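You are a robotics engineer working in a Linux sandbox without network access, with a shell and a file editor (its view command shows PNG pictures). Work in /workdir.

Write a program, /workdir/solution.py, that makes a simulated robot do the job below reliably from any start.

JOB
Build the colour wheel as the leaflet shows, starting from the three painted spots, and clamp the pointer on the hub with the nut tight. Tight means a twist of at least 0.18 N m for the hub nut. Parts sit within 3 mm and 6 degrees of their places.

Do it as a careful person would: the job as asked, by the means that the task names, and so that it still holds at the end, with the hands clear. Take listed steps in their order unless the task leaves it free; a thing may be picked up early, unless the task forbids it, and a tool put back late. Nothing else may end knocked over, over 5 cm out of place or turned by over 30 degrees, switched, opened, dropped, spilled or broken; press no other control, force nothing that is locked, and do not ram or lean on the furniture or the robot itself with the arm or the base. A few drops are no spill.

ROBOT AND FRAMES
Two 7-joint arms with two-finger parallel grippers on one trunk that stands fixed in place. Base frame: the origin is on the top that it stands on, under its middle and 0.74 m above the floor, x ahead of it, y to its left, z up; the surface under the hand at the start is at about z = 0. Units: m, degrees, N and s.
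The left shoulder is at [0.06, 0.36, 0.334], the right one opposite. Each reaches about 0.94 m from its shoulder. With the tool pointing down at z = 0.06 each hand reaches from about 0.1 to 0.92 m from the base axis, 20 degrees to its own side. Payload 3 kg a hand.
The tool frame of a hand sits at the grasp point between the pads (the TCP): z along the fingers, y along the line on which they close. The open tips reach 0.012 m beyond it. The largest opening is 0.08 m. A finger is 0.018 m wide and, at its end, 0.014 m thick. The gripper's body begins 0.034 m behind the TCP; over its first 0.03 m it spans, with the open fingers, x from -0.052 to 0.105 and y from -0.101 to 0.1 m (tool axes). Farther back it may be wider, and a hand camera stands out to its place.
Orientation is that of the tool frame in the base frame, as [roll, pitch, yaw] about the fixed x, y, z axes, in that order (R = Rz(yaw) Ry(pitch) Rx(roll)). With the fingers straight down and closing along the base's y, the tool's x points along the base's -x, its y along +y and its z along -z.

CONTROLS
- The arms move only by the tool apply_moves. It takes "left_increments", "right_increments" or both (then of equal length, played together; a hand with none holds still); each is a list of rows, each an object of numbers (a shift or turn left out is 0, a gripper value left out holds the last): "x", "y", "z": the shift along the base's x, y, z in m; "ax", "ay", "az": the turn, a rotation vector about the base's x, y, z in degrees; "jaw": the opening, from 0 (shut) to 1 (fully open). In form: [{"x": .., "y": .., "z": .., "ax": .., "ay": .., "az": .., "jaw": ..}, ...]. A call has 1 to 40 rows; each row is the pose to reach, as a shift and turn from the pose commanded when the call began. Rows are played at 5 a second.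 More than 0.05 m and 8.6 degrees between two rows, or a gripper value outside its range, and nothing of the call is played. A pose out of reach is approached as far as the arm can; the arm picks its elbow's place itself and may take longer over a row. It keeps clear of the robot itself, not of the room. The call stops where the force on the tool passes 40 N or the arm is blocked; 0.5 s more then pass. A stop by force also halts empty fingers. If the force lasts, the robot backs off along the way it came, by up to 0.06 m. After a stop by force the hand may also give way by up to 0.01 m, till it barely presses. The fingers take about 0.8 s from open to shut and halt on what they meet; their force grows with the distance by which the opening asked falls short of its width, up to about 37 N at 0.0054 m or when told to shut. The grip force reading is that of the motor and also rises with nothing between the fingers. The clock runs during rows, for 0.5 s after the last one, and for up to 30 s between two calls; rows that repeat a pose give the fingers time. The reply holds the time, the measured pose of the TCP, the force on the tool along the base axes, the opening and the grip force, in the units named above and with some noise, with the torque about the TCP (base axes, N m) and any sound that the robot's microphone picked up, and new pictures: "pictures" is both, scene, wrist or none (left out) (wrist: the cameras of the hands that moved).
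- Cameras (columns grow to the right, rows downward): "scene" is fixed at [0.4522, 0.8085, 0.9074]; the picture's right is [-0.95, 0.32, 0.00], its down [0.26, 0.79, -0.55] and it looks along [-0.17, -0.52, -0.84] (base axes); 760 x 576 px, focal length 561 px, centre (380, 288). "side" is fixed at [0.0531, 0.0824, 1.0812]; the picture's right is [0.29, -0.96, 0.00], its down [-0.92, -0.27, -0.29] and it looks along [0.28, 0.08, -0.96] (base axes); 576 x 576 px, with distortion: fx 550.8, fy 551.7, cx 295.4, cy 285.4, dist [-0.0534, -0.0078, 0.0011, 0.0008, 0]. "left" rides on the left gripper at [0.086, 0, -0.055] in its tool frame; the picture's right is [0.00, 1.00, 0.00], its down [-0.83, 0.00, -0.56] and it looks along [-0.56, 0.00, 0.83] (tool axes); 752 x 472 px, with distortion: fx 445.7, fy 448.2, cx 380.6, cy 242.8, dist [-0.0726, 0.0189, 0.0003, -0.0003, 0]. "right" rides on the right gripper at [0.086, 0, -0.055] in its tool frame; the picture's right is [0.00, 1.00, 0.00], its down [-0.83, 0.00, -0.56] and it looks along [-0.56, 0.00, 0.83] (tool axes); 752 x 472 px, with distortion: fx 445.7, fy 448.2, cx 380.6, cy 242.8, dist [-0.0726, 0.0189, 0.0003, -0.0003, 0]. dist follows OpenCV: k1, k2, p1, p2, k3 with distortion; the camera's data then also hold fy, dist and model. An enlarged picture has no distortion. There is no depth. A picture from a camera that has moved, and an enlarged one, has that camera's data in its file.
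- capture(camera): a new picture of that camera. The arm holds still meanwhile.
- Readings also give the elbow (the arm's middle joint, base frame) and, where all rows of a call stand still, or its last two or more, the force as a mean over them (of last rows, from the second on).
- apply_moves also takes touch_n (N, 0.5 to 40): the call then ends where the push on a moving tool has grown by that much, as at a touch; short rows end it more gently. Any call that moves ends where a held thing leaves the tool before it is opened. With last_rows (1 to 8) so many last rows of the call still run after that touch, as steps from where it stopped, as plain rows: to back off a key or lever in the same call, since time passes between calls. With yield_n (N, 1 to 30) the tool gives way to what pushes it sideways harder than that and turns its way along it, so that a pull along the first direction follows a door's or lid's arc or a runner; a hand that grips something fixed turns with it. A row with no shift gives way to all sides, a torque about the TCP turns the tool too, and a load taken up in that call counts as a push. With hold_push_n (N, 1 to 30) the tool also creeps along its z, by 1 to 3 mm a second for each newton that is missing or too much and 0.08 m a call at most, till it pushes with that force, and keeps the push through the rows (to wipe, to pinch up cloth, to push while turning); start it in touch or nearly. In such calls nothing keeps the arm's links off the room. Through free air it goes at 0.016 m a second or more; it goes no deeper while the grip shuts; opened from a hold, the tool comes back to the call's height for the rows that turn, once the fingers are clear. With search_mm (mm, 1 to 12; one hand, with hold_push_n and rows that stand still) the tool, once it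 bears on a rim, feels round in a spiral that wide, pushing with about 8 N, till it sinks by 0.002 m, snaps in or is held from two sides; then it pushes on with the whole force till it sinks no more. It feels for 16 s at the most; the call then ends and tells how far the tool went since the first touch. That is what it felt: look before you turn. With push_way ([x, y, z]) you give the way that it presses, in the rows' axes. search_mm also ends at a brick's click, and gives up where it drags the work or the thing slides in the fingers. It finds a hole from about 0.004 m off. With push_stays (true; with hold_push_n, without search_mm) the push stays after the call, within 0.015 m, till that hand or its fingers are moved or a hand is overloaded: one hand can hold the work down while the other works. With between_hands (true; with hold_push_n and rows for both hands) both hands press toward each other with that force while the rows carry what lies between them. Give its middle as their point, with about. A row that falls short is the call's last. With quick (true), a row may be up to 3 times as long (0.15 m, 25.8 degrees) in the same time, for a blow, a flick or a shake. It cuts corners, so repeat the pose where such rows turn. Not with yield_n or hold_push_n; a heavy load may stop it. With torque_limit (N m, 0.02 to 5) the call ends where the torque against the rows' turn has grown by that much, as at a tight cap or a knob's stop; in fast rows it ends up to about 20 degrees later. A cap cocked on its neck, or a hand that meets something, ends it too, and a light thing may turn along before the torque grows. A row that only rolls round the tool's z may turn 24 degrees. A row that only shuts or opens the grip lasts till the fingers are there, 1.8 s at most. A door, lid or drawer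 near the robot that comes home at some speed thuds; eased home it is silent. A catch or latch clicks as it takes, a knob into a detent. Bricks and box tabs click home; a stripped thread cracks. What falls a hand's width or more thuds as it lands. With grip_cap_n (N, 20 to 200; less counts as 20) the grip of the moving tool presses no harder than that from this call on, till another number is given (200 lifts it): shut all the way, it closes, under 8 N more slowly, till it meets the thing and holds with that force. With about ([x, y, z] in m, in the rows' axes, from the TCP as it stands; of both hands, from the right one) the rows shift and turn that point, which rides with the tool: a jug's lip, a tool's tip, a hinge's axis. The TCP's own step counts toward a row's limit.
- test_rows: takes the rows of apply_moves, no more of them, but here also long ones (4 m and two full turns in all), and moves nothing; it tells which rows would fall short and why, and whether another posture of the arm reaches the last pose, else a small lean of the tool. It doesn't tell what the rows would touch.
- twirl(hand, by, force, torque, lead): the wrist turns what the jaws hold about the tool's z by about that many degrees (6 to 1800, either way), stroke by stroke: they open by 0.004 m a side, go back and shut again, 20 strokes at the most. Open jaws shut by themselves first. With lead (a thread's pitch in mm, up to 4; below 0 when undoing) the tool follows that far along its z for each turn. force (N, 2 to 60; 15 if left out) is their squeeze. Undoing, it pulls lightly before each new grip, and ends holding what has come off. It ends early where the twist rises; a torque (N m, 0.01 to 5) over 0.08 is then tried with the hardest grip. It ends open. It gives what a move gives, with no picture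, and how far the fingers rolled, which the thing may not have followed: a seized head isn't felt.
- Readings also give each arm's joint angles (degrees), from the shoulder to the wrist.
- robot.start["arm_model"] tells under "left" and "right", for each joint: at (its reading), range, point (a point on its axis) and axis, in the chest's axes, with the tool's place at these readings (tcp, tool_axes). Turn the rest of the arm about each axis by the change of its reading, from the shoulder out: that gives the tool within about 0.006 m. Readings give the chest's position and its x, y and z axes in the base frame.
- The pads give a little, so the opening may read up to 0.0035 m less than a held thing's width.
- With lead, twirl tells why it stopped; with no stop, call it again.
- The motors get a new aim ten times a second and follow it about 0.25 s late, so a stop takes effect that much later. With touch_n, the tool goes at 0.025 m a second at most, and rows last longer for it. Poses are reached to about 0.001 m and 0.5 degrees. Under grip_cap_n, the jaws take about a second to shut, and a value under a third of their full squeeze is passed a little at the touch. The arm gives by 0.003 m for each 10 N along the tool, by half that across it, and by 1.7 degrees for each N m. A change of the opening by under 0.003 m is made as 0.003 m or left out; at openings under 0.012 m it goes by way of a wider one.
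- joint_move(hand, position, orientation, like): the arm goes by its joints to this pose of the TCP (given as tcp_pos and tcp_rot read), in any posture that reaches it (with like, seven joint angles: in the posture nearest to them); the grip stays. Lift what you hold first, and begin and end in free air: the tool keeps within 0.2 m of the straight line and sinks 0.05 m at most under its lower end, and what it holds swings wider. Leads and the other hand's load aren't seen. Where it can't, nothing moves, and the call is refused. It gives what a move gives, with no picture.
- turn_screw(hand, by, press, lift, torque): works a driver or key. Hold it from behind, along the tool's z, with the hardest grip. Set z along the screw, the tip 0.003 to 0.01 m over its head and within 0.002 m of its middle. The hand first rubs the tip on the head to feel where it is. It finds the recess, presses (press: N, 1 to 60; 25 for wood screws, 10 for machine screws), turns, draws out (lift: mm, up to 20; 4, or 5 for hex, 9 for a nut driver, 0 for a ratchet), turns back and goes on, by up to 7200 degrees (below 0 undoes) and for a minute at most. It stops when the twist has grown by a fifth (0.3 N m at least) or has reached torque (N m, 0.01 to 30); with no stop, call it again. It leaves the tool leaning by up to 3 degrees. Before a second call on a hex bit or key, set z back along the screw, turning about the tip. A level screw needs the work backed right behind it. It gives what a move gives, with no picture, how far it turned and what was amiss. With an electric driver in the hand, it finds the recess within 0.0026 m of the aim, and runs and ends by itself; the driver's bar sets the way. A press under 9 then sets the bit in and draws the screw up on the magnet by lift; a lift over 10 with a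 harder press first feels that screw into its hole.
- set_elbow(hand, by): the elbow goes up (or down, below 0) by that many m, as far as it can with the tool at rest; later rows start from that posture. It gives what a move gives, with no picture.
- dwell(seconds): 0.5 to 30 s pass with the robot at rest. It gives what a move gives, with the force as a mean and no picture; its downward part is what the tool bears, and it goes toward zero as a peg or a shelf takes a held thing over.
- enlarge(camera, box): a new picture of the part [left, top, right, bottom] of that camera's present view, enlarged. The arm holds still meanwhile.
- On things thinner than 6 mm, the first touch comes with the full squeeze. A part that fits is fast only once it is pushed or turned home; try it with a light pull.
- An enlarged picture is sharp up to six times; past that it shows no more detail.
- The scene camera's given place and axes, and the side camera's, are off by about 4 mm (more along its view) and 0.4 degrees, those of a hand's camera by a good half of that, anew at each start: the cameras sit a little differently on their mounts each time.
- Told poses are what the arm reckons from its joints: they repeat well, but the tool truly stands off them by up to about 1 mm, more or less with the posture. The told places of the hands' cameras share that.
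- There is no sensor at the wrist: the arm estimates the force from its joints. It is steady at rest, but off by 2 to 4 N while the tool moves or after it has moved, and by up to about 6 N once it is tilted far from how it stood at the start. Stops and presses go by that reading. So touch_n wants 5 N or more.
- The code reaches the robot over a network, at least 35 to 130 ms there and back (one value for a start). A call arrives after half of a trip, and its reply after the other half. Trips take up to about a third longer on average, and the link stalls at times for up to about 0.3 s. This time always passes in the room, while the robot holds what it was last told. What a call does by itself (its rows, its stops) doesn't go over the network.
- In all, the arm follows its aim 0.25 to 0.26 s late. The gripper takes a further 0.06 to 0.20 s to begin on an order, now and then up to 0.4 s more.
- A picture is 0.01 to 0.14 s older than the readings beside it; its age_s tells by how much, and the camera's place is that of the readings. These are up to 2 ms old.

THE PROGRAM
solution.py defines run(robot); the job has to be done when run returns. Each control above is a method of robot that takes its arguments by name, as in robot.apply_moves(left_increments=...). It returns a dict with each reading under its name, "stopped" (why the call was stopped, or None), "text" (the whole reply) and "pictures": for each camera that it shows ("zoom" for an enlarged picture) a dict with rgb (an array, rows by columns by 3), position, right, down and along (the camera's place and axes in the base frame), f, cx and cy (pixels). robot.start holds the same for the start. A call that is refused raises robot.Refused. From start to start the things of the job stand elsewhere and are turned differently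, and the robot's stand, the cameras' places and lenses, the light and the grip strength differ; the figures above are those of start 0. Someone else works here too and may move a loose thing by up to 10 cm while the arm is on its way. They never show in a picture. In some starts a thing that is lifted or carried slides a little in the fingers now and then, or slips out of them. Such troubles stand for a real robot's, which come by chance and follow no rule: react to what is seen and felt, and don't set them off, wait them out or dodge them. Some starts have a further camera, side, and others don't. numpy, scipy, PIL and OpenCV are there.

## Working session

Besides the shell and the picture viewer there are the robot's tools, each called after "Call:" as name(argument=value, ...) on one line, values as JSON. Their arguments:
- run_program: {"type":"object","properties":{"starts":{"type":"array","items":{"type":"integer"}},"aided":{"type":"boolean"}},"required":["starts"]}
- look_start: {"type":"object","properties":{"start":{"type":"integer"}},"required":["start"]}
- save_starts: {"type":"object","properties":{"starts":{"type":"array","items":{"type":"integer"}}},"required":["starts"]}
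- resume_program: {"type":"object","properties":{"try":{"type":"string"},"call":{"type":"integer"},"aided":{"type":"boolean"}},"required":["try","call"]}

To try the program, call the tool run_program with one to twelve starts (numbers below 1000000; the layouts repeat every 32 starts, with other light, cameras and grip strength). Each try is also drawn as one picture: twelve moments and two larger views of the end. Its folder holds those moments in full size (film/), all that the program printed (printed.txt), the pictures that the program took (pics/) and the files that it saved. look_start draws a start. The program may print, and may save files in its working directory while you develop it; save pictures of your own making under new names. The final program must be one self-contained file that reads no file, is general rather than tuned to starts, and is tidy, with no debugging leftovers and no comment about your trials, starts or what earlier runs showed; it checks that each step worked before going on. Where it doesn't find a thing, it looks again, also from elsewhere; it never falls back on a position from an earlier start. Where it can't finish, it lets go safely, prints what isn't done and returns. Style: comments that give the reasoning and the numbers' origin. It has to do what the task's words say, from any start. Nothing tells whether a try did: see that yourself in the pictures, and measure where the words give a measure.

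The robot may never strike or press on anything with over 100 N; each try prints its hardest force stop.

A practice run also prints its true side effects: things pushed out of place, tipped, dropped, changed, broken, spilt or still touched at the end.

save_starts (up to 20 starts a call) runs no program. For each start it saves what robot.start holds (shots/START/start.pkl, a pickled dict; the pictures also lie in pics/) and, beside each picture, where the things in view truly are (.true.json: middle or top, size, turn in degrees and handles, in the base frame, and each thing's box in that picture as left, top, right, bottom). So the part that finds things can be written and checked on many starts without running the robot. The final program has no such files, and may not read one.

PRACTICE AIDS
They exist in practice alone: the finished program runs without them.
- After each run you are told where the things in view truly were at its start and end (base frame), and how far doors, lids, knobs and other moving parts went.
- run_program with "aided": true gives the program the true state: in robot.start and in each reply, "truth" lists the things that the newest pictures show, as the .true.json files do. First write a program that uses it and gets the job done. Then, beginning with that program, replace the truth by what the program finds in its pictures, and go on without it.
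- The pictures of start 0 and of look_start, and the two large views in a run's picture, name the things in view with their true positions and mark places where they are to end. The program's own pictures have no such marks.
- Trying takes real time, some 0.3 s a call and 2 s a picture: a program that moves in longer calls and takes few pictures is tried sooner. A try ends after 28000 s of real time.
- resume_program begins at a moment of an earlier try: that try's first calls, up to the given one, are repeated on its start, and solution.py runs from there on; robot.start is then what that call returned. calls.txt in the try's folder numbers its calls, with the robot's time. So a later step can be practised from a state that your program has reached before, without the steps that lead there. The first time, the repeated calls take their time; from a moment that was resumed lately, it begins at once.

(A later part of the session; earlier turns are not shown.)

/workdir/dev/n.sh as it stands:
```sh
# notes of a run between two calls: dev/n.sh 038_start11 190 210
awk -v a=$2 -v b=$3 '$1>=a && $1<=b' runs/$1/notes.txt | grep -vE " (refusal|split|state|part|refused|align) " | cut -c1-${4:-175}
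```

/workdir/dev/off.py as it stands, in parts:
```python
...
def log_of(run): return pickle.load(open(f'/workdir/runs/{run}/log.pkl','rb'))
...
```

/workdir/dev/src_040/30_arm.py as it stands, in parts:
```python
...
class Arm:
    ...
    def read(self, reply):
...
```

```bash
cd /workdir && cat src/40_parts.py src/50_view.py src/60_grips.py; cat dev/tail.py dev/x4.py dev/t7.py
```

```text
# ---------------------------------------------------------------------------- the parts

BEVEL = 0.00018


class Shape:
    """A flat part: an outline (anticlockwise, in the plane of its top face) and a thickness.

    collar is the lower piece of that thickness in which the part is narrower than its outline,
    and bore the radius of a hole in its middle.
    """

    def __init__(self, outline, thickness, period, spacing=0.003, collar=0.0, bore=0.0):
        self.top = np.c_[np.array(outline, float)[:, :2], np.zeros(len(outline))]
        self.thickness = thickness
        self.period = period  # it looks the same after this turn
        self.corners = np.r_[self.top, self.top - thickness * Z]
        sides = np.roll(self.top, -1, 0) - self.top
        counts = np.maximum(np.linalg.norm(sides, axis=1) / spacing - 1, 0).round().astype(int)
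        # Points along the top edges, each with the outward direction of its side.
        self.edge = np.concatenate([np.linspace(corner, corner + side, count + 2)[1:-1]
                                    for corner, side, count in zip(self.top, sides, counts)])
        self.outward = np.repeat(unit(np.cross(sides, Z)), counts, 0)
        # The edges are rounded, so they show this far inside the sharp outline.
        self.edge -= BEVEL * (self.outward + Z)
        self.foot = self.edge - (thickness - collar - 3 * BEVEL) * Z
        if bore:  # only its rim shows
            rim = ring(bore, 12)
            self.edge, self.foot = np.r_[self.edge, rim], np.r_[self.foot, rim]
            self.outward = np.r_[self.outward, -unit(rim)]


def trapezium(depth, long, short):
    """A tile, with x pointing to its long side, which faces outwards on the disc."""
    outline = [(depth, -long), (depth, long), (-depth, short), (-depth, -short)]
    return Shape(np.array(outline) / 2, 0.013, 360)


HUE = trapezium(0.042, 0.0645, 0.042)
TINT = trapezium(0.031, 0.0647, 0.0289)
POINTER = Shape([(0.08, -0.0015), (0.08, 0.0015), (0.02, 0.013), (-0.02, 0.013),
                 (-0.08, 0.0015), (-0.08, -0.0015), (-0.02, -0.013), (0.02, -0.013)], 0.008, 180)
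NUT = Shape(ring(0.014, 12, 15), 0.016, 30, 0.0018, 0.005, 0.0043)

LEAFLET = 0.42, 0.3  # an A3 sheet

# The disc's frame lies in the plane of the ribs' tops, with x towards the yellow spot.
DISC_RADIUS = 0.144
FLOOR, MAT = -0.0042, -0.0132  # heights of the pockets' floor and of the mat
RIB = 0.003                    # width of a rib
BOSS, STUD = (0.012, 0.0128), (0.004, 0.0348)  # radius and top
# The two rings of pockets: number of sides, and distances of the inner and outer rib's middle.
RINGS = {HUE: (12, 0.084, 0.13), TINT: (6, 0.027, 0.062)}


def rib_points():
    """Points along the middle of all ribs, away from the junctions, and directions across them."""
    points, across = [], []
    for sides, inner, outer in RINGS.values():
        half = np.pi / sides
        for out, corner in zip(ring(1, sides), ring(1, sides, 180 / sides)):
            for reach, count in ((outer, 7), (inner, 5)):
                for share in np.linspace(-0.7, 0.7, count):
                    points.append(reach * (out + share * np.tan(half) * np.cross(Z, out)))
                    across.append(out)
            for share in np.linspace(0.2, 0.8, 6):
                points.append((inner + share * (outer - inner)) / np.cos(half) * corner)
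                across.append(np.cross(Z, corner))
    return np.array(points), np.array(across)


RIB_POINTS, RIB_ACROSS = rib_points()


# Each part's shape and the hue angle (degrees) and saturation of its top under white light.
PARTS = {
    "yellow": (HUE, 51, 0.75), "yellow-orange": (HUE, 37, 0.68), "orange": (HUE, 20, 0.70),
    "red-orange": (HUE, 6, 0.70), "red": (HUE, -3, 0.74), "red-violet": (HUE, -34, 0.59),
    "violet": (HUE, -98, 0.58), "blue-violet": (HUE, -117, 0.55), "blue": (HUE, -136, 0.68),
    "blue-green": (HUE, -175, 0.6), "green": (HUE, 135, 0.6), "yellow-green": (HUE, 80, 0.6),
    "primrose": (TINT, 55, 0.31), "peach": (TINT, 26, 0.36), "rose": (TINT, -12, 0.40),
    "lilac": (TINT, -100, 0.28), "sky": (TINT, -145, 0.37), "mint": (TINT, 135, 0.28),
    "pointer": (POINTER, 0, 0.0), "nut": (NUT, 42, 0.67)}
SHAPES = {name: shape for name, (shape, _, _) in PARTS.items()}


# ---------------------------------------------------------------------------- pictures

FAINT = 0.04  # a weaker change of colour from pixel to pixel, as a share, may be mere grain


class View:
    """One picture of a hand camera."""

    def __init__(self, arm, picture):
        self.arm, self.tool = arm, arm.pose
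        axes = np.array([picture[key] for key in ("right", "down", "along")], float).T
        self.told = frame(picture["position"], Rotation.from_matrix(axes).as_matrix())
        self.focal = np.array([picture["f"], picture.get("fy", picture["f"])], float)
        self.centre = np.array([picture["cx"], picture["cy"]], float)
        self.lens = np.array(picture.get("dist", np.zeros(5)), float)
        self.rgb = picture["rgb"].astype(np.float32)
        self.size = np.array(self.rgb.shape[1::-1])
        self.fingers = [place(self.tool, finger) for finger in fingers(arm.opening + 0.001)]

    @property
    def pose(self):
        return self.told @ screw(self.arm.mount)

    def project(self, points, pose=None):
        local = place(inv(self.pose if pose is None else pose), points)
        x, y = np.moveaxis(local[..., :2] / np.maximum(local[..., 2:], 1e-3), -1, 0)
        k1, k2, p1, p2, k3 = self.lens
        r = np.minimum(x * x + y * y, 1.6)  # the lens model folds back far outside the picture
        gain = 1 + r * (k1 + r * (k2 + r * k3))
        bent = [x * gain + 2 * p1 * x * y + p2 * (r + 2 * x * x),
                y * gain + 2 * p2 * x * y + p1 * (r + 2 * y * y)]
        return np.clip(np.stack(bent, -1) * self.focal + self.centre, -1e4, 1e4)

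    def ground(self, pixels, height):
        """Where the rays through some pixels meet a level plane."""
        flat = (np.array(pixels, float).reshape(-1, 1, 2) - self.centre) / self.focal
        flat = cv2.undistortPoints(flat, np.eye(3), self.lens).reshape(-1, 2)
        rays, eye = np.c_[flat, np.ones(len(flat))] @ self.pose[:3, :3].T, self.pose[:3, 3]
        return eye + rays * (height - eye[2]) / np.minimum(rays[:, 2:], -1e-3)

    def sample(self, pixels, image=None):
        image = self.rgb if image is None else image
        grid = pixels.reshape(len(pixels), -1, 2).astype(np.float32)
        return cv2.remap(image, grid, None, cv2.INTER_LINEAR).reshape(pixels.shape[:-1] + image.shape[2:])

    def outline(self, corners):
        """A mask of the pixels that a convex body covers."""
        hull = cv2.convexHull(np.round(self.project(corners)).astype(np.int32))
        return cv2.fillConvexPoly(np.zeros(self.rgb.shape[:2], np.uint8), hull, 1)

    def unhidden(self, bodies=()):
        """A mask that is 1 off the picture's border, the fingers and the given bodies."""
        hidden = np.pad(np.zeros(self.size[::-1] - 2, np.uint8), 1, constant_values=1)
        for corners in [*self.fingers, *bodies]:
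            hidden |= self.outline(corners)
        return 1.0 - cv2.dilate(hidden, np.ones((7, 7))).astype(np.float32)

    def shows(self, points, unhidden):
        return self.sample(self.project(points)[:, None], unhidden)[:, 0] > 0.99

    def colour(self, shape, pose, unhidden):
        """The colour of a part's top, taken near its edge, where there is no lettering."""
        points = place(pose, shape.edge - 0.003 * shape.outward)
        points = points[self.shows(points, unhidden)]
        return np.median(self.sample(self.project(points)[:, None]), (0, 1)) if len(points) else np.zeros(3)

    def tone(self, rgb):
        """A colour as a complex number, freed of the camera's cast: hue as angle, saturation as length."""
        rgb = rgb / self.arm.white * self.arm.white.mean()
        return rgb @ np.exp(2j * np.pi / 3 * np.arange(3)) / (rgb.max(-1) + 1)

    def slopes(self, points, across, along, reach, unhidden):
        """Colour slopes on short lines that cross an edge at the given points.

        Returns the points' pixels, the lines' directions, the offsets along them (pixels),
        the slopes (points x offsets x colours; zero where hidden) and the colours themselves.
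        """
        pixels = self.project(points)
        tangent = unit(self.project(points + 1e-3 * along) - pixels)
        normal = tangent[:, ::-1] * (1, -1)
        normal *= np.sign(dot(normal, self.project(points + 1e-3 * across) - pixels))[:, None]
        offsets = np.arange(-int(2 * reach) - 8, int(2 * reach) + 9) / 2
        grid = (pixels[:, None, None] + offsets[:, None, None] * normal[:, None, None]
                + np.linspace(-2, 2, 5)[:, None] * tangent[:, None, None])
        colours = self.sample(grid).mean(2)
        slopes = ndimage.gaussian_filter1d(colours, 1.6, 1, order=1) * 2
        return pixels, normal, offsets, slopes * self.sample(grid[:, :, 2], unhidden)[..., None], colours

    def pixel_size(self, point):
        return np.linalg.norm(point - self.told[:3, 3]) / self.focal[0]


def peaks(strength, weight, offsets, reach):
    """In each row the peak within reach that the weights favour: its offset and its own strength."""
    before, top, after = strength[:, :-2], strength[:, 1:-1], strength[:, 2:]
    score = np.where((top >= before) & (top > after), (strength * weight)[:, 1:-1], 0)
    score *= np.abs(offsets[1:-1]) <= reach
    exact = offsets[1:-1] + 0.25 * (after - before) / np.maximum(2 * top - before - after, 1e-9)
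    best = np.arange(len(score)), score.argmax(1)
    return exact[best], np.where(score[best] > 0.05 * top[best], top[best], 0)


@dataclass
class Matches:
    """Model points whose edges were found in a picture, at these pixels, along these normals."""
    view: View
    points: np.ndarray
    pixels: np.ndarray
    normals: np.ndarray
    sought: int           # how many telling points should have been visible
    telling: np.ndarray   # which of the points found are of that kind

    @classmethod
    def none(cls, view):
        return cls(view, np.zeros((0, 3)), np.zeros((0, 2)), np.zeros((0, 2)), 0, np.zeros(0, bool))

    def confirmed(self, pose, tolerance):
        """The share of the model that was found within so many pixels of its place.

        Where a side's lower edge is lost in the shadow, its top edge makes up for two thirds.
        """
        good = np.abs(self.misses(pose)) < tolerance
        either = min(len(np.unique(self.points[good, :2], axis=0)), self.sought)
        return (np.sum(good & self.telling) + 2 * either) / (3 * max(self.sought, 1))

    def misses(self, pose, camera=None):
        return dot(self.view.project(place(pose, self.points), camera) - self.pixels, self.normals)


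def match_ribs(view, disc, reach, unhidden):
    """A rib's top is a light band between two shadows: a rise and a fall one rib width apart."""
    points, across = place(disc, RIB_POINTS), RIB_ACROSS @ disc[:3, :3].T
    flanks = [points - across * RIB / 2, points + across * RIB / 2]
    visible = view.shows(flanks[0], unhidden) & view.shows(flanks[1], unhidden)
    if not visible.any():
        return Matches.none(view)
    reach = max(reach / view.pixel_size(disc[:3, 3]), 1.5)
    strength = []
    for flank, sign in zip(flanks, (1, -1)):
        _, normals, offsets, slopes, colours = view.slopes(
            flank[visible], across[visible], np.cross(disc[:3, 2], across[visible]), reach, unhidden)
        strength.append(np.maximum(sign * slopes.mean(2) / (colours.mean((1, 2))[:, None] + 8), 0))
    offset, score = peaks(np.sqrt(strength[0] * strength[1]), 1.0, offsets, reach)
    found = score > 0.012
    pixels = view.project(points[visible]) + offset[:, None] * normals
    return Matches(view, RIB_POINTS[visible][found], pixels[found], normals[found], visible.sum(), found[found])


def solve(misses, spread, start=None, noise=0.5):
    """Robust least squares, each unknown held near zero by its spread.

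    misses(unknowns) gives distances in pixels, which scatter by noise; larger ones count less.
    """
    spread = np.array(spread, float)
    x = np.zeros(len(spread)) if start is None else start / spread
    for scale in (4, 2, 1, 1):
        miss = misses(x * spread) / noise
        slope = np.stack([(misses((x + 0.01 * e) * spread) / noise - miss) / 0.01
                          for e in np.eye(len(x))], 1)
        weighted = slope.T / (1 + (miss / (2 * scale)) ** 2)
        x = x - np.linalg.solve(weighted @ slope + np.eye(len(x)), weighted @ miss + x)
    return x * spread


def match_edges(view, shape, pose, reach, unhidden, with_foot=True):
    """Find a part's top edges, and the lower edges of the sides that face the camera.

    Only the outline is telling: the edge between the top and a side is often too faint to see.
    """
    facing = dot(shape.outward, place(inv(pose), view.pose[:3, 3]) - shape.edge) > 0.02
    facing &= with_foot
    points = np.r_[shape.edge, shape.foot[facing]]
    outward = np.r_[shape.outward, shape.outward[facing]] @ pose[:3, :3].T
    telling = np.r_[~facing, facing[facing]]
    visible = view.shows(place(pose, points), unhidden)
    if not visible.any():
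        return Matches.none(view)
    points, outward, telling = points[visible], outward[visible], telling[visible]
    reach = max(reach / view.pixel_size(pose[:3, 3]), 1.5)
    pixels, normals, offsets, slopes, colours = view.slopes(
        place(pose, points), outward, np.cross(pose[:3, 2], outward), reach, unhidden)
    strength = np.linalg.norm(slopes, axis=2) / (colours.max((1, 2))[:, None] + 10)
    # A top edge has the top's colour just inside it; a lower edge has a darker side there.
    top, inside = view.colour(shape, pose, unhidden), np.roll(colours, 5, 1)
    like = np.exp(-(np.linalg.norm(inside - top, axis=2) / (top.max() + 10) / 0.3) ** 2)
    weight = np.where(points[:, 2:] > -0.001, 0.15 + 0.85 * like, 1 - 0.7 * like)
    if shape is not POINTER:  # in light and shade alike, some of the part's hue is left
        weight *= np.clip(2.5 * (view.tone(inside) / (view.tone(top) + 1e-6)).real - 0.25, 0, 1)
    offset, raw = peaks(strength, weight * np.exp(-0.5 * (offsets / reach) ** 2), offsets, reach)
    found = raw > FAINT
    pixels = pixels + offset[:, None] * normals
    return Matches(view, points[found], pixels[found], normals[found], telling.sum(), telling[found])


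def search(view, edge, across, period, height, least):
    """Level poses at which the model's edges lie on edges of the picture; the best come first.

    The picture is redrawn as seen from above. Edge directions are compared as doubled angles,
    so it does not matter which side of an edge is the lighter one.
    """
    step, radius = 0.0015, np.linalg.norm(edge, axis=1).max()
    middle = view.ground(view.centre, height)[0]
    count = int(min(1.1 * np.linalg.norm(middle - view.pose[:3, 3]), 0.4) / step)
    span = np.arange(-count, count + 1) * step
    pixels = view.project(middle + lattice(span, span, [0]).reshape(len(span), len(span), 3))
    above = view.sample(pixels, cv2.GaussianBlur(view.rgb, (0, 0), 0.4 * step / view.pixel_size(middle)))
    dx, dy = np.gradient(above, axis=(0, 1))
    doubled = ((dx + 1j * dy) ** 2).sum(2) / (above.max(2) + 10) ** 2
    doubled *= view.sample(pixels, view.unhidden()) / (np.abs(doubled) + 0.004)
    field = cv2.GaussianBlur(np.dstack([doubled.real, doubled.imag]).astype(np.float32), (0, 0), 0.8)
    half = int(radius / step) + 2
    field = np.pad(field, ((half, half), (half, half), (0, 0)))
    yaws = np.linspace(0, period, int(np.radians(period) * radius / 0.0035) + 1, endpoint=False)
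    best, best_yaw = np.zeros((2, len(span), len(span)), np.float32)
    for yaw in yaws:
        template = np.zeros((2 * half + 1, 2 * half + 1, 2), np.float32)
        cells = np.round(place(spin(yaw), edge)[:, :2] / step).astype(int) + half
        angle = 2 * (np.arctan2(across[:, 1], across[:, 0]) + np.radians(yaw))
        np.add.at(template, tuple(cells.T), np.c_[np.cos(angle), np.sin(angle)] / len(edge))
        score = cv2.matchTemplate(field, template, cv2.TM_CCORR)
        best_yaw[score > best] = yaw
        best = np.maximum(best, score)
    spots = np.argwhere((best == ndimage.maximum_filter(best, 7)) & (best > least))
    return [frame(middle + (span[i], span[j], 0)) @ spin(best_yaw[i, j])
            for i, j in sorted(spots, key=lambda spot: -best[tuple(spot)])]


@dataclass
class Fit:
    pose: np.ndarray
    quality: float  # the share of the part's visible outline that the picture confirms
    support: int    # how many points of the model lie on edges of the picture


def fit_part(view, shape, guess, spread, reach, unhidden, with_foot=True):
    """Refine a part's pose; spread tells how far each shift and turn of it may be off."""
    # From close by, it is the rounding of the edges that limits the fit, not the pixels.
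    step, noise = np.zeros(6), max(0.5, 0.00025 / view.pixel_size(guess[:3, 3]))
    for share in (1, 0.5, 0.25):
        found = match_edges(view, shape, guess @ screw(step), share * reach, unhidden, with_foot)
        if len(found.points) < 10:
            return Fit(guess, 0.0, 0)
        step = solve(lambda s: found.misses(guess @ screw(s)), spread, step, noise)
    pose = guess @ screw(step)
    return Fit(pose, found.confirmed(pose, 2 * noise), np.sum(np.abs(found.misses(pose)) < 2 * noise))


def best_fit(fits, good=0.96):
    """The best of several fits. The first is from the likeliest guess, and stands if it is good.

    A top edge can pass for a lower edge, so the number of points explained counts as well.
    """
    first = next(fits)
    if first.quality > good:
        return first
    return max([replace(first, support=1.08 * first.support), *fits], key=lambda fit: fit.quality * fit.support)


def find_leaflet(views, disc):
    """The pose of the leaning sheet, or None: origin mid-way along its lower edge, z up the sheet.

    Its white margin is lighter than the table and the mat. The lower edge gives distance and
    turn, then the two side edges give the sideways place and the lean.
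    """
    masks = [view.unhidden() for view in views]
    lights = [np.log(cv2.blur(view.rgb.min(2), (3, 3)) + 8) for view in views]

    def best(poses, inner, outer):
        poses = np.array(poses)
        total = count = 0
        for view, mask, light in zip(views, masks, lights):
            a, b = (view.project(p @ poses[:, :3, :3].transpose(0, 2, 1) + poses[:, None, :3, 3])
                    for p in (inner, outer))
            seen = view.sample(a, mask) * view.sample(b, mask) > 0.99
            total = total + (seen * np.clip(view.sample(a, light) - view.sample(b, light), -0.6, 0.6)).sum(1)
            count = count + seen.sum(1)
        score = total / (count + 5)
        return poses[score > score.max() - 0.01].mean(0), score.max()

    along, up = np.linspace(-0.18, 0.18, 25), np.linspace(0.01, 0.12, 12)
    foot, first = best([frame((disc[0, 3] + x, disc[1, 3], disc[2, 3] + MAT)) @ spin(yaw)
                        for x in np.arange(DISC_RADIUS, 0.35, 0.002) for yaw in np.arange(-15, 15.1, 0.5)],
                       lattice([0.002], along, [0.003]), lattice([-0.003], along, [0]))
    half = LEAFLET[0] / 2
    pose, second = best([foot @ frame(y * Y) @ spin(lean, Y)
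                         for y in np.arange(-0.15, 0.15, 0.002) for lean in range(10, 46)],
                        lattice([0], (0.003 - half, half - 0.003), up),
                        lattice([0], (-0.003 - half, half + 0.003), up))
    return screw(unscrew(pose)) if min(first, second) > 0.15 else None


# ---------------------------------------------------------------------------- grips

@dataclass(eq=False)
class Grip:
    tool: np.ndarray  # the tool's pose in the part's frame
    width: float
    cost: float
    firm: bool        # on two parallel faces, near the middle: good enough to fit the part with


def grip_lines(shape):
    """Lines on which the fingers can close.

    Each comes as (direction, the stretch across it where the pads bear, shifts of the line, cost).
    """
    ends = np.stack([shape.top, np.roll(shape.top, -1, 0)], 1)
    normals = unit(np.cross(ends[:, 1] - ends[:, 0], Z))
    # How far past a side's end the pad's middle may be: 5 mm of its 18 must bear. The pointer
    # tapers gently enough to be held further out, and the nut is taken at its middle.
    past = {POINTER: 0.017, NUT: -0.003}.get(shape, 0.004)
    shifts = np.arange(-6, 7) * 0.006
    for i, j in itertools.permutations(range(len(ends)), 2):
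        spans = np.sort(ends[[i, j]] @ np.cross(Z, normals[i]), 1)
        low, high = spans[:, 0].max(), spans[:, 1].min()
        if normals[i] @ normals[j] < -0.999 and high - low > 0.005:  # two parallel sides
            yield normals[i], (low, high), shifts[(shifts > low - past) & (shifts < high + past)], 0
        # Two outermost corners will do to move a tile: the pads press along the line between them.
        closing = unit(shape.top[i] - shape.top[j])
        reach, corner = shape.top @ closing, shape.top[i] @ np.cross(Z, closing)
        if shape in RINGS and reach.argmax() == i and reach.argmin() == j:
            yield closing, (corner, corner), corner + np.array([0, -0.004, 0.004]), 60


def list_grips(shape, depth):
    """All grips on a part, the best first. The hand may lean about the line on which it closes.

    depth is how far the finger tips go down the sides where there is little room below.
    """
    grips, deepest = [], shape.thickness - 0.003
    for closing, stretch, shifts, extra in grip_lines(shape):
        sideways, reach = np.cross(Z, closing), shape.top @ closing
        for shift, lean in itertools.product(shifts, (0, -10, 10, -15, 15, -20, 20)):
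            off = abs(shift - shifts.mean())
            firm = not extra and off < 0.013
            sine, cosine = abs(np.sin(np.radians(lean))), np.cos(np.radians(lean))
            # A leaning pad reaches down furthest at one corner, and less far where it bears.
            corner = shift - PAD * np.sign(lean)
            loss = min(abs(corner - np.clip(corner, *stretch)), 2 * PAD) * sine / cosine
            for k, down in enumerate([depth] if firm or deepest < depth else [deepest, depth]):
                if down - loss < 0.003:  # the pad would ride up over the edge
                    continue
                middle = shift * sideways + (reach.min() + reach.max()) / 2 * closing - down / 2 * Z
                tool = (frame(middle, np.array([sideways, closing, -Z]).T) @ spin(lean, Y)
                        @ frame(((down / 2 - PAD * sine) / cosine - TIP) * Z))
                grips.append(Grip(tool, np.ptp(reach), extra + 4000 * off + 3 * abs(lean) + 20 * k, firm))
    return sorted(grips, key=lambda grip: grip.cost)


# A seated tile stands 8.8 mm above the ribs, so the tips may go 7 mm down its sides. On a tint
# they go less far, or the thick part of the inner finger would meet the stud.
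GRIPS = {shape: list_grips(shape, depth)
         for shape, depth in ((HUE, 0.0065), (TINT, 0.0055), (POINTER, 0.007), (NUT, 0.008))}




# ---- development only
import pickle, time, traceback, os, copy
np.set_printoptions(precision=2, suppress=True, linewidth=200)
LOG, NOTES, STATE, STATES = [], open('notes.txt', 'w'), {}, {}
def fmt(v):
    if isinstance(v, np.ndarray) and v.shape == (4, 4):
        return f'({v[0,3]*1e3:.1f},{v[1,3]*1e3:.1f},{v[2,3]*1e3:.1f} h{heading(v):.1f} s{slant(v):.1f})'
    if isinstance(v, np.ndarray): return '[' + ' '.join(f'{x:.2f}' if abs(x) < 10 else f'{x:.0f}' for x in v) + ']'
    if isinstance(v, float): return f'{v:.2f}'
    if isinstance(v, tuple): return '(' + ','.join(fmt(x) for x in v) + ')'
    return str(v)
def snapshot(job):
    d = {k: copy.deepcopy(getattr(job, k)) for k in ('disc', 'leaflet', 'places', 'loose', 'seated', 'home', 'handled', 'tight', 'most', 'idle')}
    d['grip'] = job.grip and dict(vars(job.grip)); d['busy'] = job.busy and job.busy.side
    d['arms'] = [{k: getattr(a, k) for k in ('mount', 'white', 'load', 'rest', 'q', 'pose', 'opening')} for a in job.arms]
    return d
def restore(job, d):
    for k, v in d.items():
        if k == 'arms':
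            for a, s in zip(job.arms, v):
                for kk in ('mount', 'white', 'load', 'rest'): setattr(a, kk, s[kk])
        elif k == 'grip': job.grip = v and Grip(**v)
        elif k == 'busy': job.busy = next((a for a in job.arms if a.side == v), None)
        else: setattr(job, k, v)
def note(self, what, view=None, **k):
    extra = ''
    if what == 'state': STATES[STATE.get('n', 0)] = snapshot(self)
    if k.get('pose') is not None and 'name' in k and STATE.get('truth'):
        n = k['name'].replace('-', ' '); sh = PARTS[k['name']][0]
        for t in STATE['truth']:
            if t['name'] in (n + ' hue tile', n + ' tint tile', n, 'wheel ' + n):
                extra = f" TRUE err {fmt((place(k['pose'], -sh.thickness / 2 * Z) - t['centre']) * 1e3)} yaw {wrap(heading(k['pose']) - t['yaw'] - 90, min(sh.period,360)):.1f} tilt {t['tilt']}"
    NOTES.write(f"{STATE.get('n',0)} {STATE.get('clock',0):.0f}s c{time.process_time():.0f} {what} " + ' '.join(f'{a}={fmt(b)}' for a, b in k.items()) + extra + '\n'); NOTES.flush()
    if view is not None and hasattr(view, 'entry'): view.entry.setdefault('notes', []).append((what, k))
Scene.note = Arm.note = note
_read, _init = Arm.read, View.__init__
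def read(self, reply):
    STATE['clock'] = reply['clock']; STATE['grip'] = max(STATE.get('grip', 0), reply[self.side + '_grip_force'])
    if reply.get('truth'): STATE['truth'] = reply['truth']
    if reply['stopped']: note(None, 'stopped', why=reply['stopped'])
    for line in reply['text'].split('\n'):
        if 'sound' in line or 'heard' in line: note(None, 'SOUND', line=line)
    return _read(self, reply)
def init(self, arm, picture):
    _init(self, arm, picture); job = STATE.get('job')
    pic = {k: v for k, v in picture.items() if k != 'rgb'} | {'png': cv2.imencode('.png', picture['rgb'], [cv2.IMWRITE_PNG_COMPRESSION, 1])[1]}
    self.entry = dict(tag=str(STATE.get('n')), side=arm.side, pose=arm.pose, opening=arm.opening, q=arm.q, truth=STATE.get('truth'), pic=pic, state=snapshot(job))
    LOG.append(self.entry)
Arm.read, View.__init__ = read, init
class Counted:
    def __init__(s, r): s._r = r
    def __getattr__(s, k):
        f = getattr(s._r, k)
        if k in ('start', 'Refused'): return f
        def g(**a):
            out = f(**a)
            STATE['n'] = STATE.get('n', 0) + 1
            return out
        return g
def run(robot):
    t = time.time(); job = STATE['job'] = Job(Counted(robot))
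    pickle.dump({k: v for k, v in robot.start.items() if k != 'pictures'}, open('start.pkl', 'wb'))
    try:
        if robot.start['clock'] > 0:
            folder, call = open('/workdir/dev/resume.txt').read().split()
            restore(job, pickle.load(open(f'/workdir/runs/{folder}/states.pkl', 'rb'))[int(call)]); STATE['n'] = int(call)
            resume(job)
        else:
            work(job)
    except (Stuck, Setback) as e:
        print('STUCK', e, [n for n in PARTS if n not in job.seated])
    except Exception:
        traceback.print_exc(limit=-2)
    try:
        job.wind_up()
    finally:
        pickle.dump(LOG, open('log.pkl', 'wb')); pickle.dump(STATES, open('states.pkl', 'wb'))
        print('real', round(time.time() - t), 'cpu', round(time.process_time()), 'pictures', len(LOG), 'seated', len(job.seated), 'tight', job.tight, 'grip', STATE.get('grip'))
def work(job): job.build()
def resume(job): job.go_on()
import random
RNG = random.Random(os.urandom(8)); PLAN = {}; DROPS = Counter()
_pick, _jm, _look = Job.pick, Arm.joint_move, Arm.look
def pick(self, name, arm, grip):
    PLAN.clear(); _pick(self, name, arm, grip)
    chance = {'pointer': (1, 0.5, 0), 'nut': (1, 0.8, 0.5)}.get(name, (0.15, 0, 0))
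    if arm.load is not None and DROPS[name] < 3 and RNG.random() < chance[DROPS[name]]:
        PLAN.update(name=name, where=RNG.choice(['way', 'way', 'way', 'high', 'low']), looks=0)
def drop(arm):
    DROPS[PLAN['name']] += 1; note(None, 'DROP', name=PLAN['name'], where=PLAN['where'], at=arm.pose); PLAN.clear()
    key = arm.side + '_increments'
    arm.robot.apply_moves(**{key: [{'jaw': min((arm.opening + 0.006) / 0.08, 1)}]})
    arm.play([{'jaw': 0.0}])
def jm(self, q):
    if self.load is not None and PLAN.get('where') == 'way':
        if _jm(self, self.q + RNG.uniform(0.3, 0.95) * (q - self.q)): drop(self)
    return _jm(self, q)
def look(self):
    if self.load is not None and PLAN:
        PLAN['looks'] += 1
        if PLAN['looks'] == {'high': 1, 'low': 2}.get(PLAN['where']): drop(self)
    return _look(self)
Job.pick, Arm.joint_move, Arm.look = pick, jm, look
exec(open('/workdir/dev/off.py').read())
run=sys.argv[1]; tags=sys.argv[2].split(',')
L=log_of(run); ims=[]
for e in L:
    if e['tag'] in tags:
        im=cv2.imdecode(e['pic']['png'],1).copy(); cv2.putText(im,e['tag'],(5,25),0,0.9,(255,0,255),2); ims.append(im)
        for t in e['truth'] or []:
            if len(sys.argv)>4 and t['name'].startswith(sys.argv[4]): print(e['tag'],t['name'],np.array(t['centre'])*1e3,t['yaw'],t['tilt'])
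montage('dev/o.png',ims,2 if len(ims)<5 else 3,float(sys.argv[3]))
```

```bash
cd /workdir && sed -n 285,305p src/80_job.py; for s in 29 31 0; do echo == $s; grep -E "DROP|SETBACK" runs/042_start$s/notes.txt | cut -c1-170; done; grep " name=red " runs/042_start29/notes.txt | cut -c1-220 | head -30
```

```text
        self.let_go(arm, RELEASE)
        self.confirm(arm, name, seats[taken][1])

    def confirm(self, arm, name, goal):
        """Count a part as seated if a close look bears that out. The nut gets its look before it is turned."""
        self.seated[name] = goal
        if name != "nut" and not self.sits(arm, name):
            self.reject([name])

    def stroke(self, arm, tool, steps):
        """Grip the nut, press on it and turn it clockwise, step by step. True if it stands fast.

        Then the fingers slide round it, and its corners force them apart. That takes the squeeze
        times the flat's 7 mm plus the pads' friction times the nut's 27 mm: with a weak grip of
        22 N and a friction as low as 0.2, still 0.27 N m.
        """
        width, fast = GRIPS[NUT][0].width, False
        arm.play(arm.rows(tool))
        arm.slide(tool)  # once more, for what the arm gave under the last stroke's load
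        arm.play([{"jaw": 0.0}, {"z": -PRESS}])
        if abs(arm.opening - width) > 0.004:
== 29
49 130s c45 SETBACK why=a part slipped out of the fingers
160 342s c68 DROP name=orange where=way at=(448.6,55.9,86.5 h-149.4 s1.1)
162 344s c68 SETBACK why=a part slipped out of the fingers
178 379s c74 DROP name=violet where=low at=(248.6,201.0,50.3 h-90.0 s0.0)
180 381s c74 SETBACK why=a part slipped out of the fingers
193 405s c76 DROP name=green where=way at=(348.6,199.9,89.0 h-54.5 s0.8)
195 408s c76 SETBACK why=a part slipped out of the fingers
306 588s c97 SETBACK why=a part slipped out of the fingers
341 651s c106 DROP name=blue-violet where=low at=(263.3,254.5,48.0 h-119.8 s0.3)
343 654s c106 SETBACK why=a part slipped out of the fingers
411 764s c116 SETBACK why=a part slipped out of the fingers
509 925s c134 SETBACK why=a part slipped out of the fingers
526 949s c138 DROP name=pointer where=low at=(366.9,198.4,81.0 h179.9 s22.8)
528 951s c138 SETBACK why=a part slipped out of the fingers
545 977s c141 DROP name=nut where=way at=(440.7,95.8,95.5 h168.7 s0.7)
547 980s c141 SETBACK why=a part slipped out of the fingers
561 1001s c145 SETBACK why=the nut does not sit well in the fingers
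563 1007s c145 DROP name=nut where=low at=(454.5,198.0,236.2 h0.1 s0.2)
565 1009s c145 SETBACK why=a part slipped out of the fingers
572 1023s c148 SETBACK why=the nut is not where it was
580 1036s c151 SETBACK why=the nut is not where it was
590 1058s c155 SETBACK why=the nut is not where it was
601 1082s c158 SETBACK why=the nut is not where it was
611 1104s c161 SETBACK why=the nut is not where it was
621 1126s c165 SETBACK why=the nut is not where it was
632 1151s c168 SETBACK why=the nut is not where it was
645 1181s c172 SETBACK why=the nut is not where it was
660 1211s c176 SETBACK why=the nut does not sit well in the fingers
672 1228s c179 SETBACK why=the nut is not where it was
== 31
64 147s c45 DROP name=blue where=way at=(450.9,281.8,81.5 h164.2 s18.1)
66 150s c45 SETBACK why=a part slipped out of the fingers
139 276s c58 DROP name=orange where=way at=(360.5,169.2,85.5 h-178.7 s0.3)
141 279s c58 SETBACK why=a part slipped out of the fingers
158 320s c64 SETBACK why=the disc is not where it was
371 666s c93 DROP name=rose where=high at=(341.1,250.2,84.7 h-21.5 s0.2)
373 668s c93 SETBACK why=a part slipped out of the fingers
477 847s c110 DROP name=pointer where=way at=(463.1,564.9,84.3 h-97.7 s0.1)
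479 849s c110 SETBACK why=a part slipped out of the fingers
492 870s c113 DROP name=pointer where=way at=(455.3,506.3,82.7 h-67.8 s6.9)
494 873s c113 SETBACK why=a part slipped out of the fingers
530 932s c123 SETBACK why=a part slipped out of the fingers
547 958s c126 DROP name=nut where=low at=(360.0,292.0,84.7 h9.1 s0.2)
549 961s c126 SETBACK why=a part slipped out of the fingers
556 977s c127 SETBACK why=the nut is not on the stud
565 996s c131 SETBACK why=the nut is not where it was
577 1029s c136 SETBACK why=the nut is not where it was
586 1051s c140 SETBACK why=the nut is not where it was
594 1070s c143 SETBACK why=the nut is not where it was
607 1095s c147 DROP name=nut where=way at=(294.9,284.6,78.9 h105.5 s1.5)
609 1097s c147 SETBACK why=a part slipped out of the fingers
646 1174s c157 SETBACK why=the nut is not to be found
677 1244s c166 SETBACK why=the nut is not to be found
== 0
87 192s c52 SETBACK why=stopped in row 2 (left hand): the held thing left the tool; the commanded pose is now the measured one
88 193s c52 SETBACK why=a part slipped out of the fingers
124 256s c60 DROP name=orange where=low at=(407.8,107.0,44.8 h29.7 s0.9)
126 259s c60 SETBACK why=a part slipped out of the fingers
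195 367s c67 DROP name=red-orange where=way at=(425.6,257.0,85.0 h-152.4 s0.5)
197 369s c67 SETBACK why=a part slipped out of the fingers
207 391s c74 SETBACK why=the fingers did not get down over the red-violet
328 594s c101 DROP name=primrose where=way at=(474.6,-54.0,89.1 h40.5 s0.8)
330 596s c101 SETBACK why=a part slipped out of the fingers
362 734s c179 SETBACK why=the primrose is not to be found
391 872s c255 SETBACK why=the primrose is not to be found
36 70s c41 part name=red pose=(411.5,0.6,15.6 h113.2 s1.8) cost=0.25 q=1.17 tone=(-2.16,0.74) TRUE err [0.48 -0.17 -1.85] yaw 0.2 tilt 0
40 109s c43 plan name=red arm=right cost=0.00 firm=True
44 120s c45 part name=red pose=(411.6,1.6,16.8 h112.8 s0.2) cost=-1.86 q=1.20 tone=(-2.68,0.76) TRUE err [0.54 0.56 -0.68] yaw -0.2 tilt 0
44 120s c45 pick name=red q=1.00 pose=(411.6,1.6,16.8 h112.8 s0.0) TRUE err [0.56 0.56 -0.67] yaw -0.2 tilt 0
54 142s c49 part name=red pose=(381.9,3.7,25.0 h-115.3 s8.0) cost=0.18 q=1.12 tone=(-2.57,0.72) TRUE err [-0.54 2.41 7.52] yaw -179.3 tilt 180
54 142s c50 plan name=red arm=right cost=0.00 firm=True
57 150s c51 part name=red pose=(379.3,4.1,18.7 h-114.8 s9.1) cost=-1.57 q=1.04 tone=(-1.72,0.77) TRUE err [-2.70 2.00 1.30] yaw -178.8 tilt 180
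57 150s c51 pick name=red q=1.00 pose=(383.5,2.2,16.9 h-116.1 s0.0) TRUE err [0.50 0.19 -0.56] yaw 179.9 tilt 180
63 158s c51 held name=red q=1.00 pose=(302.7,107.4,79.2 h-119.8 s0.4) d=[-0.21 0.71 -0.22 0.17 -0.19 0.13] TRUE err [0.74 -0.63 -0.31] yaw -179.8 tilt 180
65 160s c51 held name=red q=1.00 pose=(301.6,107.8,40.6 h-120.2 s0.1) d=[-0.12 -0.57 -0.36 -0.03 -0.03 0.07] TRUE err [0.59 -0.14 0.12] yaw 179.8 tilt 179
70 165s c51 check name=red q=0.95 pose=(302.2,107.7,26.3 h-119.9 s0.7) lift=0.33 d=[-0.13 0.15 -0.12 -0.31 -0.74 0.21] close=True TRUE err [0.16 0.59 -0.17] yaw -179.9 tilt 180
152 328s c66 check name=red q=1.00 pose=(302.3,107.2,26.3 h-119.8 s0.1) lift=-0.09 d=[-0.00 0.12 -0.10 0.00 0.02 0.22] close=False TRUE err [0.31 0.16 -0.21] yaw -179.8 tilt 180
262 516s c90 check name=red q=1.00 pose=(302.2,107.3,26.2 h-119.9 s0.1) lift=-0.12 d=[-0.09 0.16 -0.13 -0.00 0.03 0.18] close=False TRUE err [0.19 0.26 -0.30] yaw -179.9 tilt 180
387 731s c113 check name=red q=1.00 pose=(301.8,106.9,26.6 h-119.7 s0.2) lift=-0.12 d=[0.19 0.02 -0.13 -0.00 0.04 0.33] close=False TRUE err [-0.17 -0.08 0.13] yaw -179.7 tilt 180
502 914s c133 check name=red q=1.00 pose=(301.7,105.5,26.7 h-119.9 s0.2) lift=-0.12 d=[0.17 -0.04 -0.14 -0.00 0.05 0.24] close=False TRUE err [0.72 -0.50 0.15] yaw -179.9 tilt 180
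535 963s c140 check name=red q=1.00 pose=(301.6,105.6,26.7 h-119.9 s0.2) lift=-0.12 d=[0.21 -0.06 -0.13 -0.00 0.04 0.24] close=False TRUE err [0.57 -0.45 0.17] yaw -179.9 tilt 180
```

```bash
cd /workdir && python3 - <<'E'
exec(open('/workdir/dev/off.py').read())
for r in ('042_start29','042_start31','042_start0'):
    print(r,[e['tag'] for e in log_of(r)][-45:])
E
```

```text
042_start29 ['512', '514', '518', '525', '531', '533', '535', '537', '540', '550', '552', '555', '561', '567', '569', '572', '575', '577', '580', '583', '585', '590', '593', '596', '601', '604', '607', '611', '614', '617', '621', '624', '627', '632', '635', '638', '640', '645', '648', '651', '654', '660', '663', '665', '672']
042_start31 ['581', '583', '586', '589', '591', '594', '597', '599', '602', '613', '615', '617', '620', '622', '624', '628', '632', '636', '640', '643', '646', '648', '651', '653', '655', '657', '659', '661', '664', '666', '670', '673', '677', '679', '681', '683', '687', '690', '694', '696', '699', '701', '703', '705', '707']
042_start0 ['293', '295', '300', '303', '311', '313', '318', '320', '323', '333', '337', '339', '342', '345', '348', '350', '353', '356', '358', '360', '362', '364', '366', '368', '370', '372', '374', '377', '380', '382', '385', '388', '391', '393', '395', '397', '400', '403', '406', '408', '411', '414', '416', '418', '420']
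```

```bash
cd /workdir && sh dev/n.sh 042_start29 40 58 220 | grep -v " check "; echo; for d in runs/03[6-9]_* runs/04*; do n=$(grep -c "SETBACK why=a part slipped" $d/notes.txt 2>/dev/null); k=$(grep -c " DROP " $d/notes.txt 2>/dev/null); f=$(grep -E "tilt (1[5-8][0-9]|[6-9][0-9])$" $d/notes.txt | grep -o "name=[a-z-]*" | sort -u | tr '\n' ' '); echo "$d slips $n forced $k flipped: $f"; done; tail -12 runs/042_start29/calls.txt | cut -c1-200
```

```text
40 109s c43 pick name=yellow q=1.00 pose=(179.9,480.7,16.2 h-54.7 s6.4) TRUE err [0.67 -0.24 -0.26] yaw -0.7 tilt 6
40 109s c43 plan name=red arm=right cost=0.00 firm=True
44 120s c45 pick name=red q=1.00 pose=(411.6,1.6,16.8 h112.8 s0.0) TRUE err [0.56 0.56 -0.67] yaw -0.2 tilt 0
46 124s c45 down off=[-0.51 -0.18 0.53 0.30 0.20 -0.25] q=[45 29 0.30 134 -1.00 18 24]
47 126s c45 shut d=-1.10 force=[-0.90 -3.10 1.70]
49 130s c45 stopped why=stopped (right hand): the held thing left the tool; the commanded pose is now the measured one
52 135s c46 disc n=298 q=1.00 step=[-0.64 0.14 0.40 -0.07 -0.00 -0.08]
54 142s c50 plan name=red arm=right cost=0.00 firm=True
57 150s c51 pick name=red q=1.00 pose=(383.5,2.2,16.9 h-116.1 s0.0) TRUE err [0.50 0.19 -0.56] yaw 179.9 tilt 180

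runs/036_start20 slips 0 forced 0 flipped: 
runs/036_start6 slips 0 forced 0 flipped: 
runs/036_start8 slips 0 forced 0 flipped: 
runs/037_start15 slips 0 forced 0 flipped: 
runs/037_start17 slips 0 forced 0 flipped: 
runs/037_start2 slips 3 forced 0 flipped: 
runs/037_start27 slips 0 forced 0 flipped: 
runs/037_start28 slips 0 forced 0 flipped: 
runs/037_start4 slips 1 forced 0 flipped: 
runs/037_start5 slips 0 forced 0 flipped: 
runs/038_start11 slips 0 forced 0 flipped: 
runs/038_start12 slips 1 forced 0 flipped: 
runs/038_start14 slips 1 forced 0 flipped: 
runs/038_start23 slips 0 forced 0 flipped: 
runs/038_start25 slips 0 forced 0 flipped: 
runs/038_start3 slips 0 forced 0 flipped: 
runs/038_start4 slips 3 forced 0 flipped: 
runs/038_start7 slips 1 forced 0 flipped: 
runs/038_start8 slips 0 forced 0 flipped: 
runs/038_start9 slips 2 forced 0 flipped: 
runs/039_start16 slips 2 forced 0 flipped: 
runs/039_start18 slips 2 forced 0 flipped: 
runs/039_start19 slips 1 forced 0 flipped: 
runs/039_start21 slips 2 forced 0 flipped: 
runs/039_start22 slips 0 forced 0 flipped: 
runs/039_start24 slips 1 forced 0 flipped: 
runs/039_start25 slips 0 forced 0 flipped: 
runs/039_start26 slips 3 forced 0 flipped: 
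runs/039_start29 slips 1 forced 0 flipped: 
runs/039_start30 slips 0 forced 0 flipped: 
runs/039_start31 slips 1 forced 0 flipped: 
runs/040_start0 slips 3 forced 0 flipped: 
runs/040_start1 slips 2 forced 0 flipped: 
runs/040_start10 slips 0 forced 0 flipped: 
runs/040_start13 slips 0 forced 0 flipped: 
runs/040_start19 slips 1 forced 0 flipped: 
runs/040_start20 slips 0 forced 0 flipped: 
runs/040_start29 slips 0 forced 0 flipped: 
runs/040_start34 slips 3 forced 0 flipped: 
runs/040_start37 slips 1 forced 0 flipped: 
runs/040_start47 slips 0 forced 0 flipped: 
runs/040_start6 slips 0 forced 0 flipped: 
runs/040_start61 slips 1 forced 0 flipped: 
runs/041_start10 slips 0 forced 0 flipped: 
runs/041_start29 slips 0 forced 0 flipped: 
runs/041_start47 slips 0 forced 0 flipped: 
runs/042_start0 slips 4 forced 3 flipped: 
runs/042_start10 slips 3 forced 3 flipped: 
runs/042_start13 slips 5 forced 5 flipped: 
runs/042_start19 slips 4 forced 4 flipped: 
runs/042_start20 slips 2 forced 2 flipped: 
runs/042_start29 slips 11 forced 7 flipped: name=red 
runs/042_start31 slips 8 forced 7 flipped: 
runs/042_start6 slips 5 forced 5 flipped: 
663 1214.1 s apply_moves
664 1217.6 s joint_move
665 1218.4 s apply_moves
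666 1219.5 s apply_moves
667 1221.9 s apply_moves
668 1222.8 s apply_moves
669 1224.0 s apply_moves
670 1226.0 s joint_move
671 1226.9 s apply_moves
672 1227.7 s apply_moves
673 1229.3 s apply_moves
674 1234.0 s joint_move
```

```bash
cd /workdir && python3 dev/t7.py 042_start29 44,57,567,572,585,672 0.7 red
```

```text
44 red orange hue tile [315. 589.  11.] -90.0 0
44 red hue tile [411.   1.  11.] 23.0 0
44 red violet hue tile [395. 405.  11.] -90.0 0
57 red orange hue tile [315. 589.  11.] -90.0 0
57 red hue tile [383.   2.  11.] -26.0 180
57 red violet hue tile [395. 405.  11.] -90.0 0
567 red orange hue tile [355.  91.  20.] -180.0 0
567 red hue tile [301. 106.  20.] -30.0 180
567 red violet hue tile [263. 145.  20.] 120.0 0
572 red orange hue tile [355.  91.  20.] -180.0 0
572 red hue tile [301. 106.  20.] -30.0 180
572 red violet hue tile [263. 145.  20.] 120.0 0
585 red orange hue tile [355.  91.  20.] -180.0 0
585 red hue tile [301. 106.  20.] -30.0 180
585 red violet hue tile [263. 145.  20.] 120.0 0
672 red orange hue tile [355.  91.  20.] -180.0 0
672 red hue tile [301. 106.  20.] -30.0 180
672 red violet hue tile [263. 145.  20.] 120.0 0
```

View /workdir/dev/o.png

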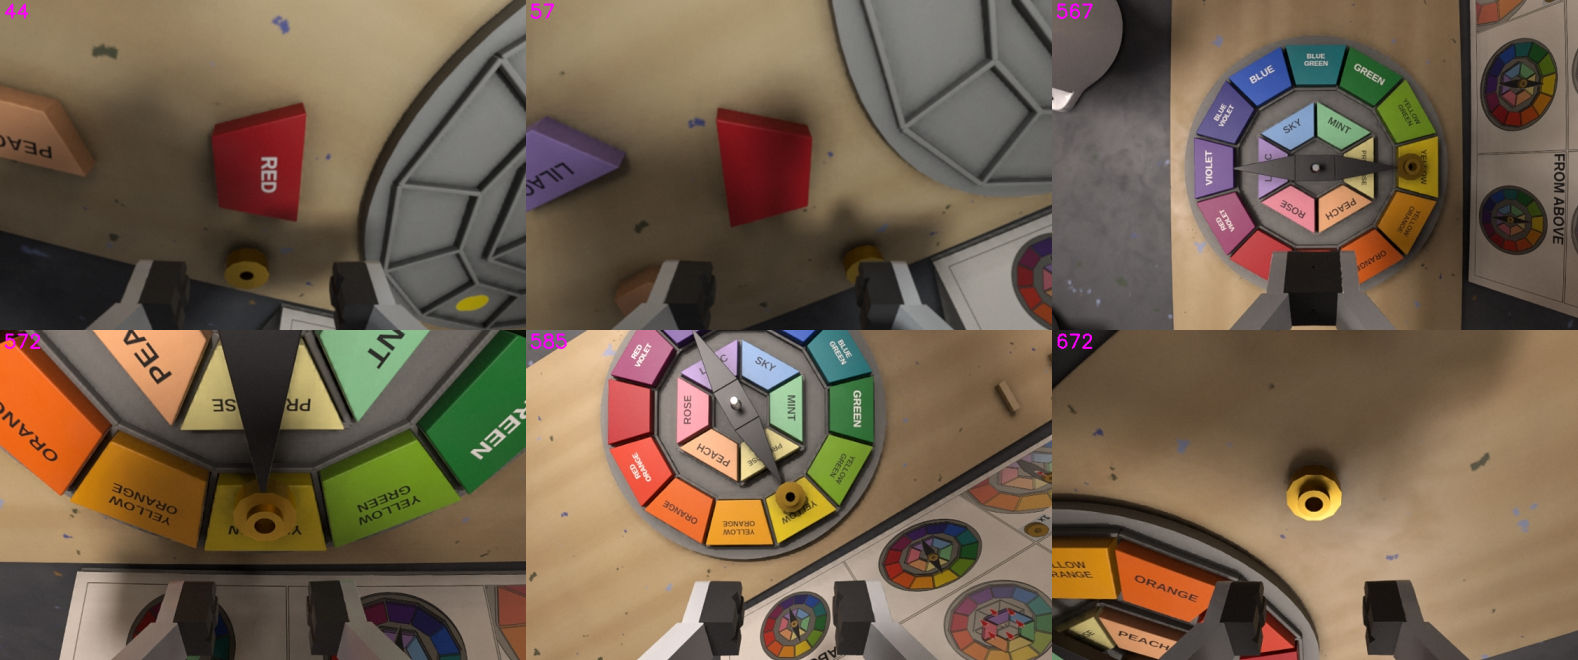

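```bash
cd /workdir && sh dev/n.sh 042_start31 524 612 170 | grep -v -E " check | disc n" | head -60; python3 dev/t7.py 042_start31 556,565,577,594,613,615 0.7
```

```text
525 925s c123 pick name=nut q=0.98 pose=(503.1,30.3,20.7 h4.5 s0.0)
527 928s c123 down off=[0.16 0.03 -0.47 0.10 -0.20 0.31] q=[35 33 1.60 125 -2.40 22 42]
528 929s c123 shut d=-0.35 force=[0.70 0.90 1.00]
530 932s c123 stopped why=stopped (left hand): the held thing left the tool; the commanded pose is now the measured one
535 940s c125 plan name=nut arm=left cost=0.00 firm=True
538 945s c125 pick name=nut q=0.99 pose=(446.1,19.0,21.5 h20.6 s0.0)
540 948s c125 down off=[0.39 0.13 0.32 0.00 -0.30 0.24] q=[41 29 0.60 132 -1.00 18 2.60]
541 949s c125 shut d=-0.35 force=[0.00 0.40 0.40]
546 958s c125 held name=nut q=1.00 pose=(356.9,291.8,93.3 h-110.9 s0.3) d=[0.38 -1.11 -1.35 0.14 0.09 0.00]
547 958s c126 DROP name=nut where=low at=(360.0,292.0,84.7 h9.1 s0.2)
556 977s c127 nut pose=(359.2,291.7,51.2 h26.1 s0.6) q=0.42 goal=(359.0,291.6,54.8 h9.2 s0.2)
556 977s c127 SETBACK why=the nut is not on the stud
561 986s c130 plan name=nut arm=right cost=0.00 firm=True
565 996s c131 SETBACK why=the nut is not where it was
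571 1012s c134 plan name=nut arm=right cost=0.00 firm=True
574 1022s c134 pick name=nut q=0.85 pose=(299.2,304.4,37.4 h2.5 s0.0)
574 1022s c135 plan name=nut arm=right cost=0.00 firm=True
577 1029s c136 SETBACK why=the nut is not where it was
583 1045s c139 plan name=nut arm=right cost=30.00 firm=True
586 1051s c140 SETBACK why=the nut is not where it was
591 1066s c143 plan name=nut arm=right cost=45.00 firm=True
594 1070s c143 SETBACK why=the nut is not where it was
599 1078s c146 plan name=nut arm=right cost=0.00 firm=True
602 1088s c147 pick name=nut q=0.86 pose=(298.9,305.0,38.0 h1.8 s0.0)
604 1091s c147 down off=[-0.60 0.43 0.54 0.10 -0.00 -0.15] q=[34 64 48 83 -53 56 -206]
605 1092s c147 shut d=-1.75 force=[1.10 2.10 0.00]
607 1095s c147 DROP name=nut where=way at=(294.9,284.6,78.9 h105.5 s1.5)
```

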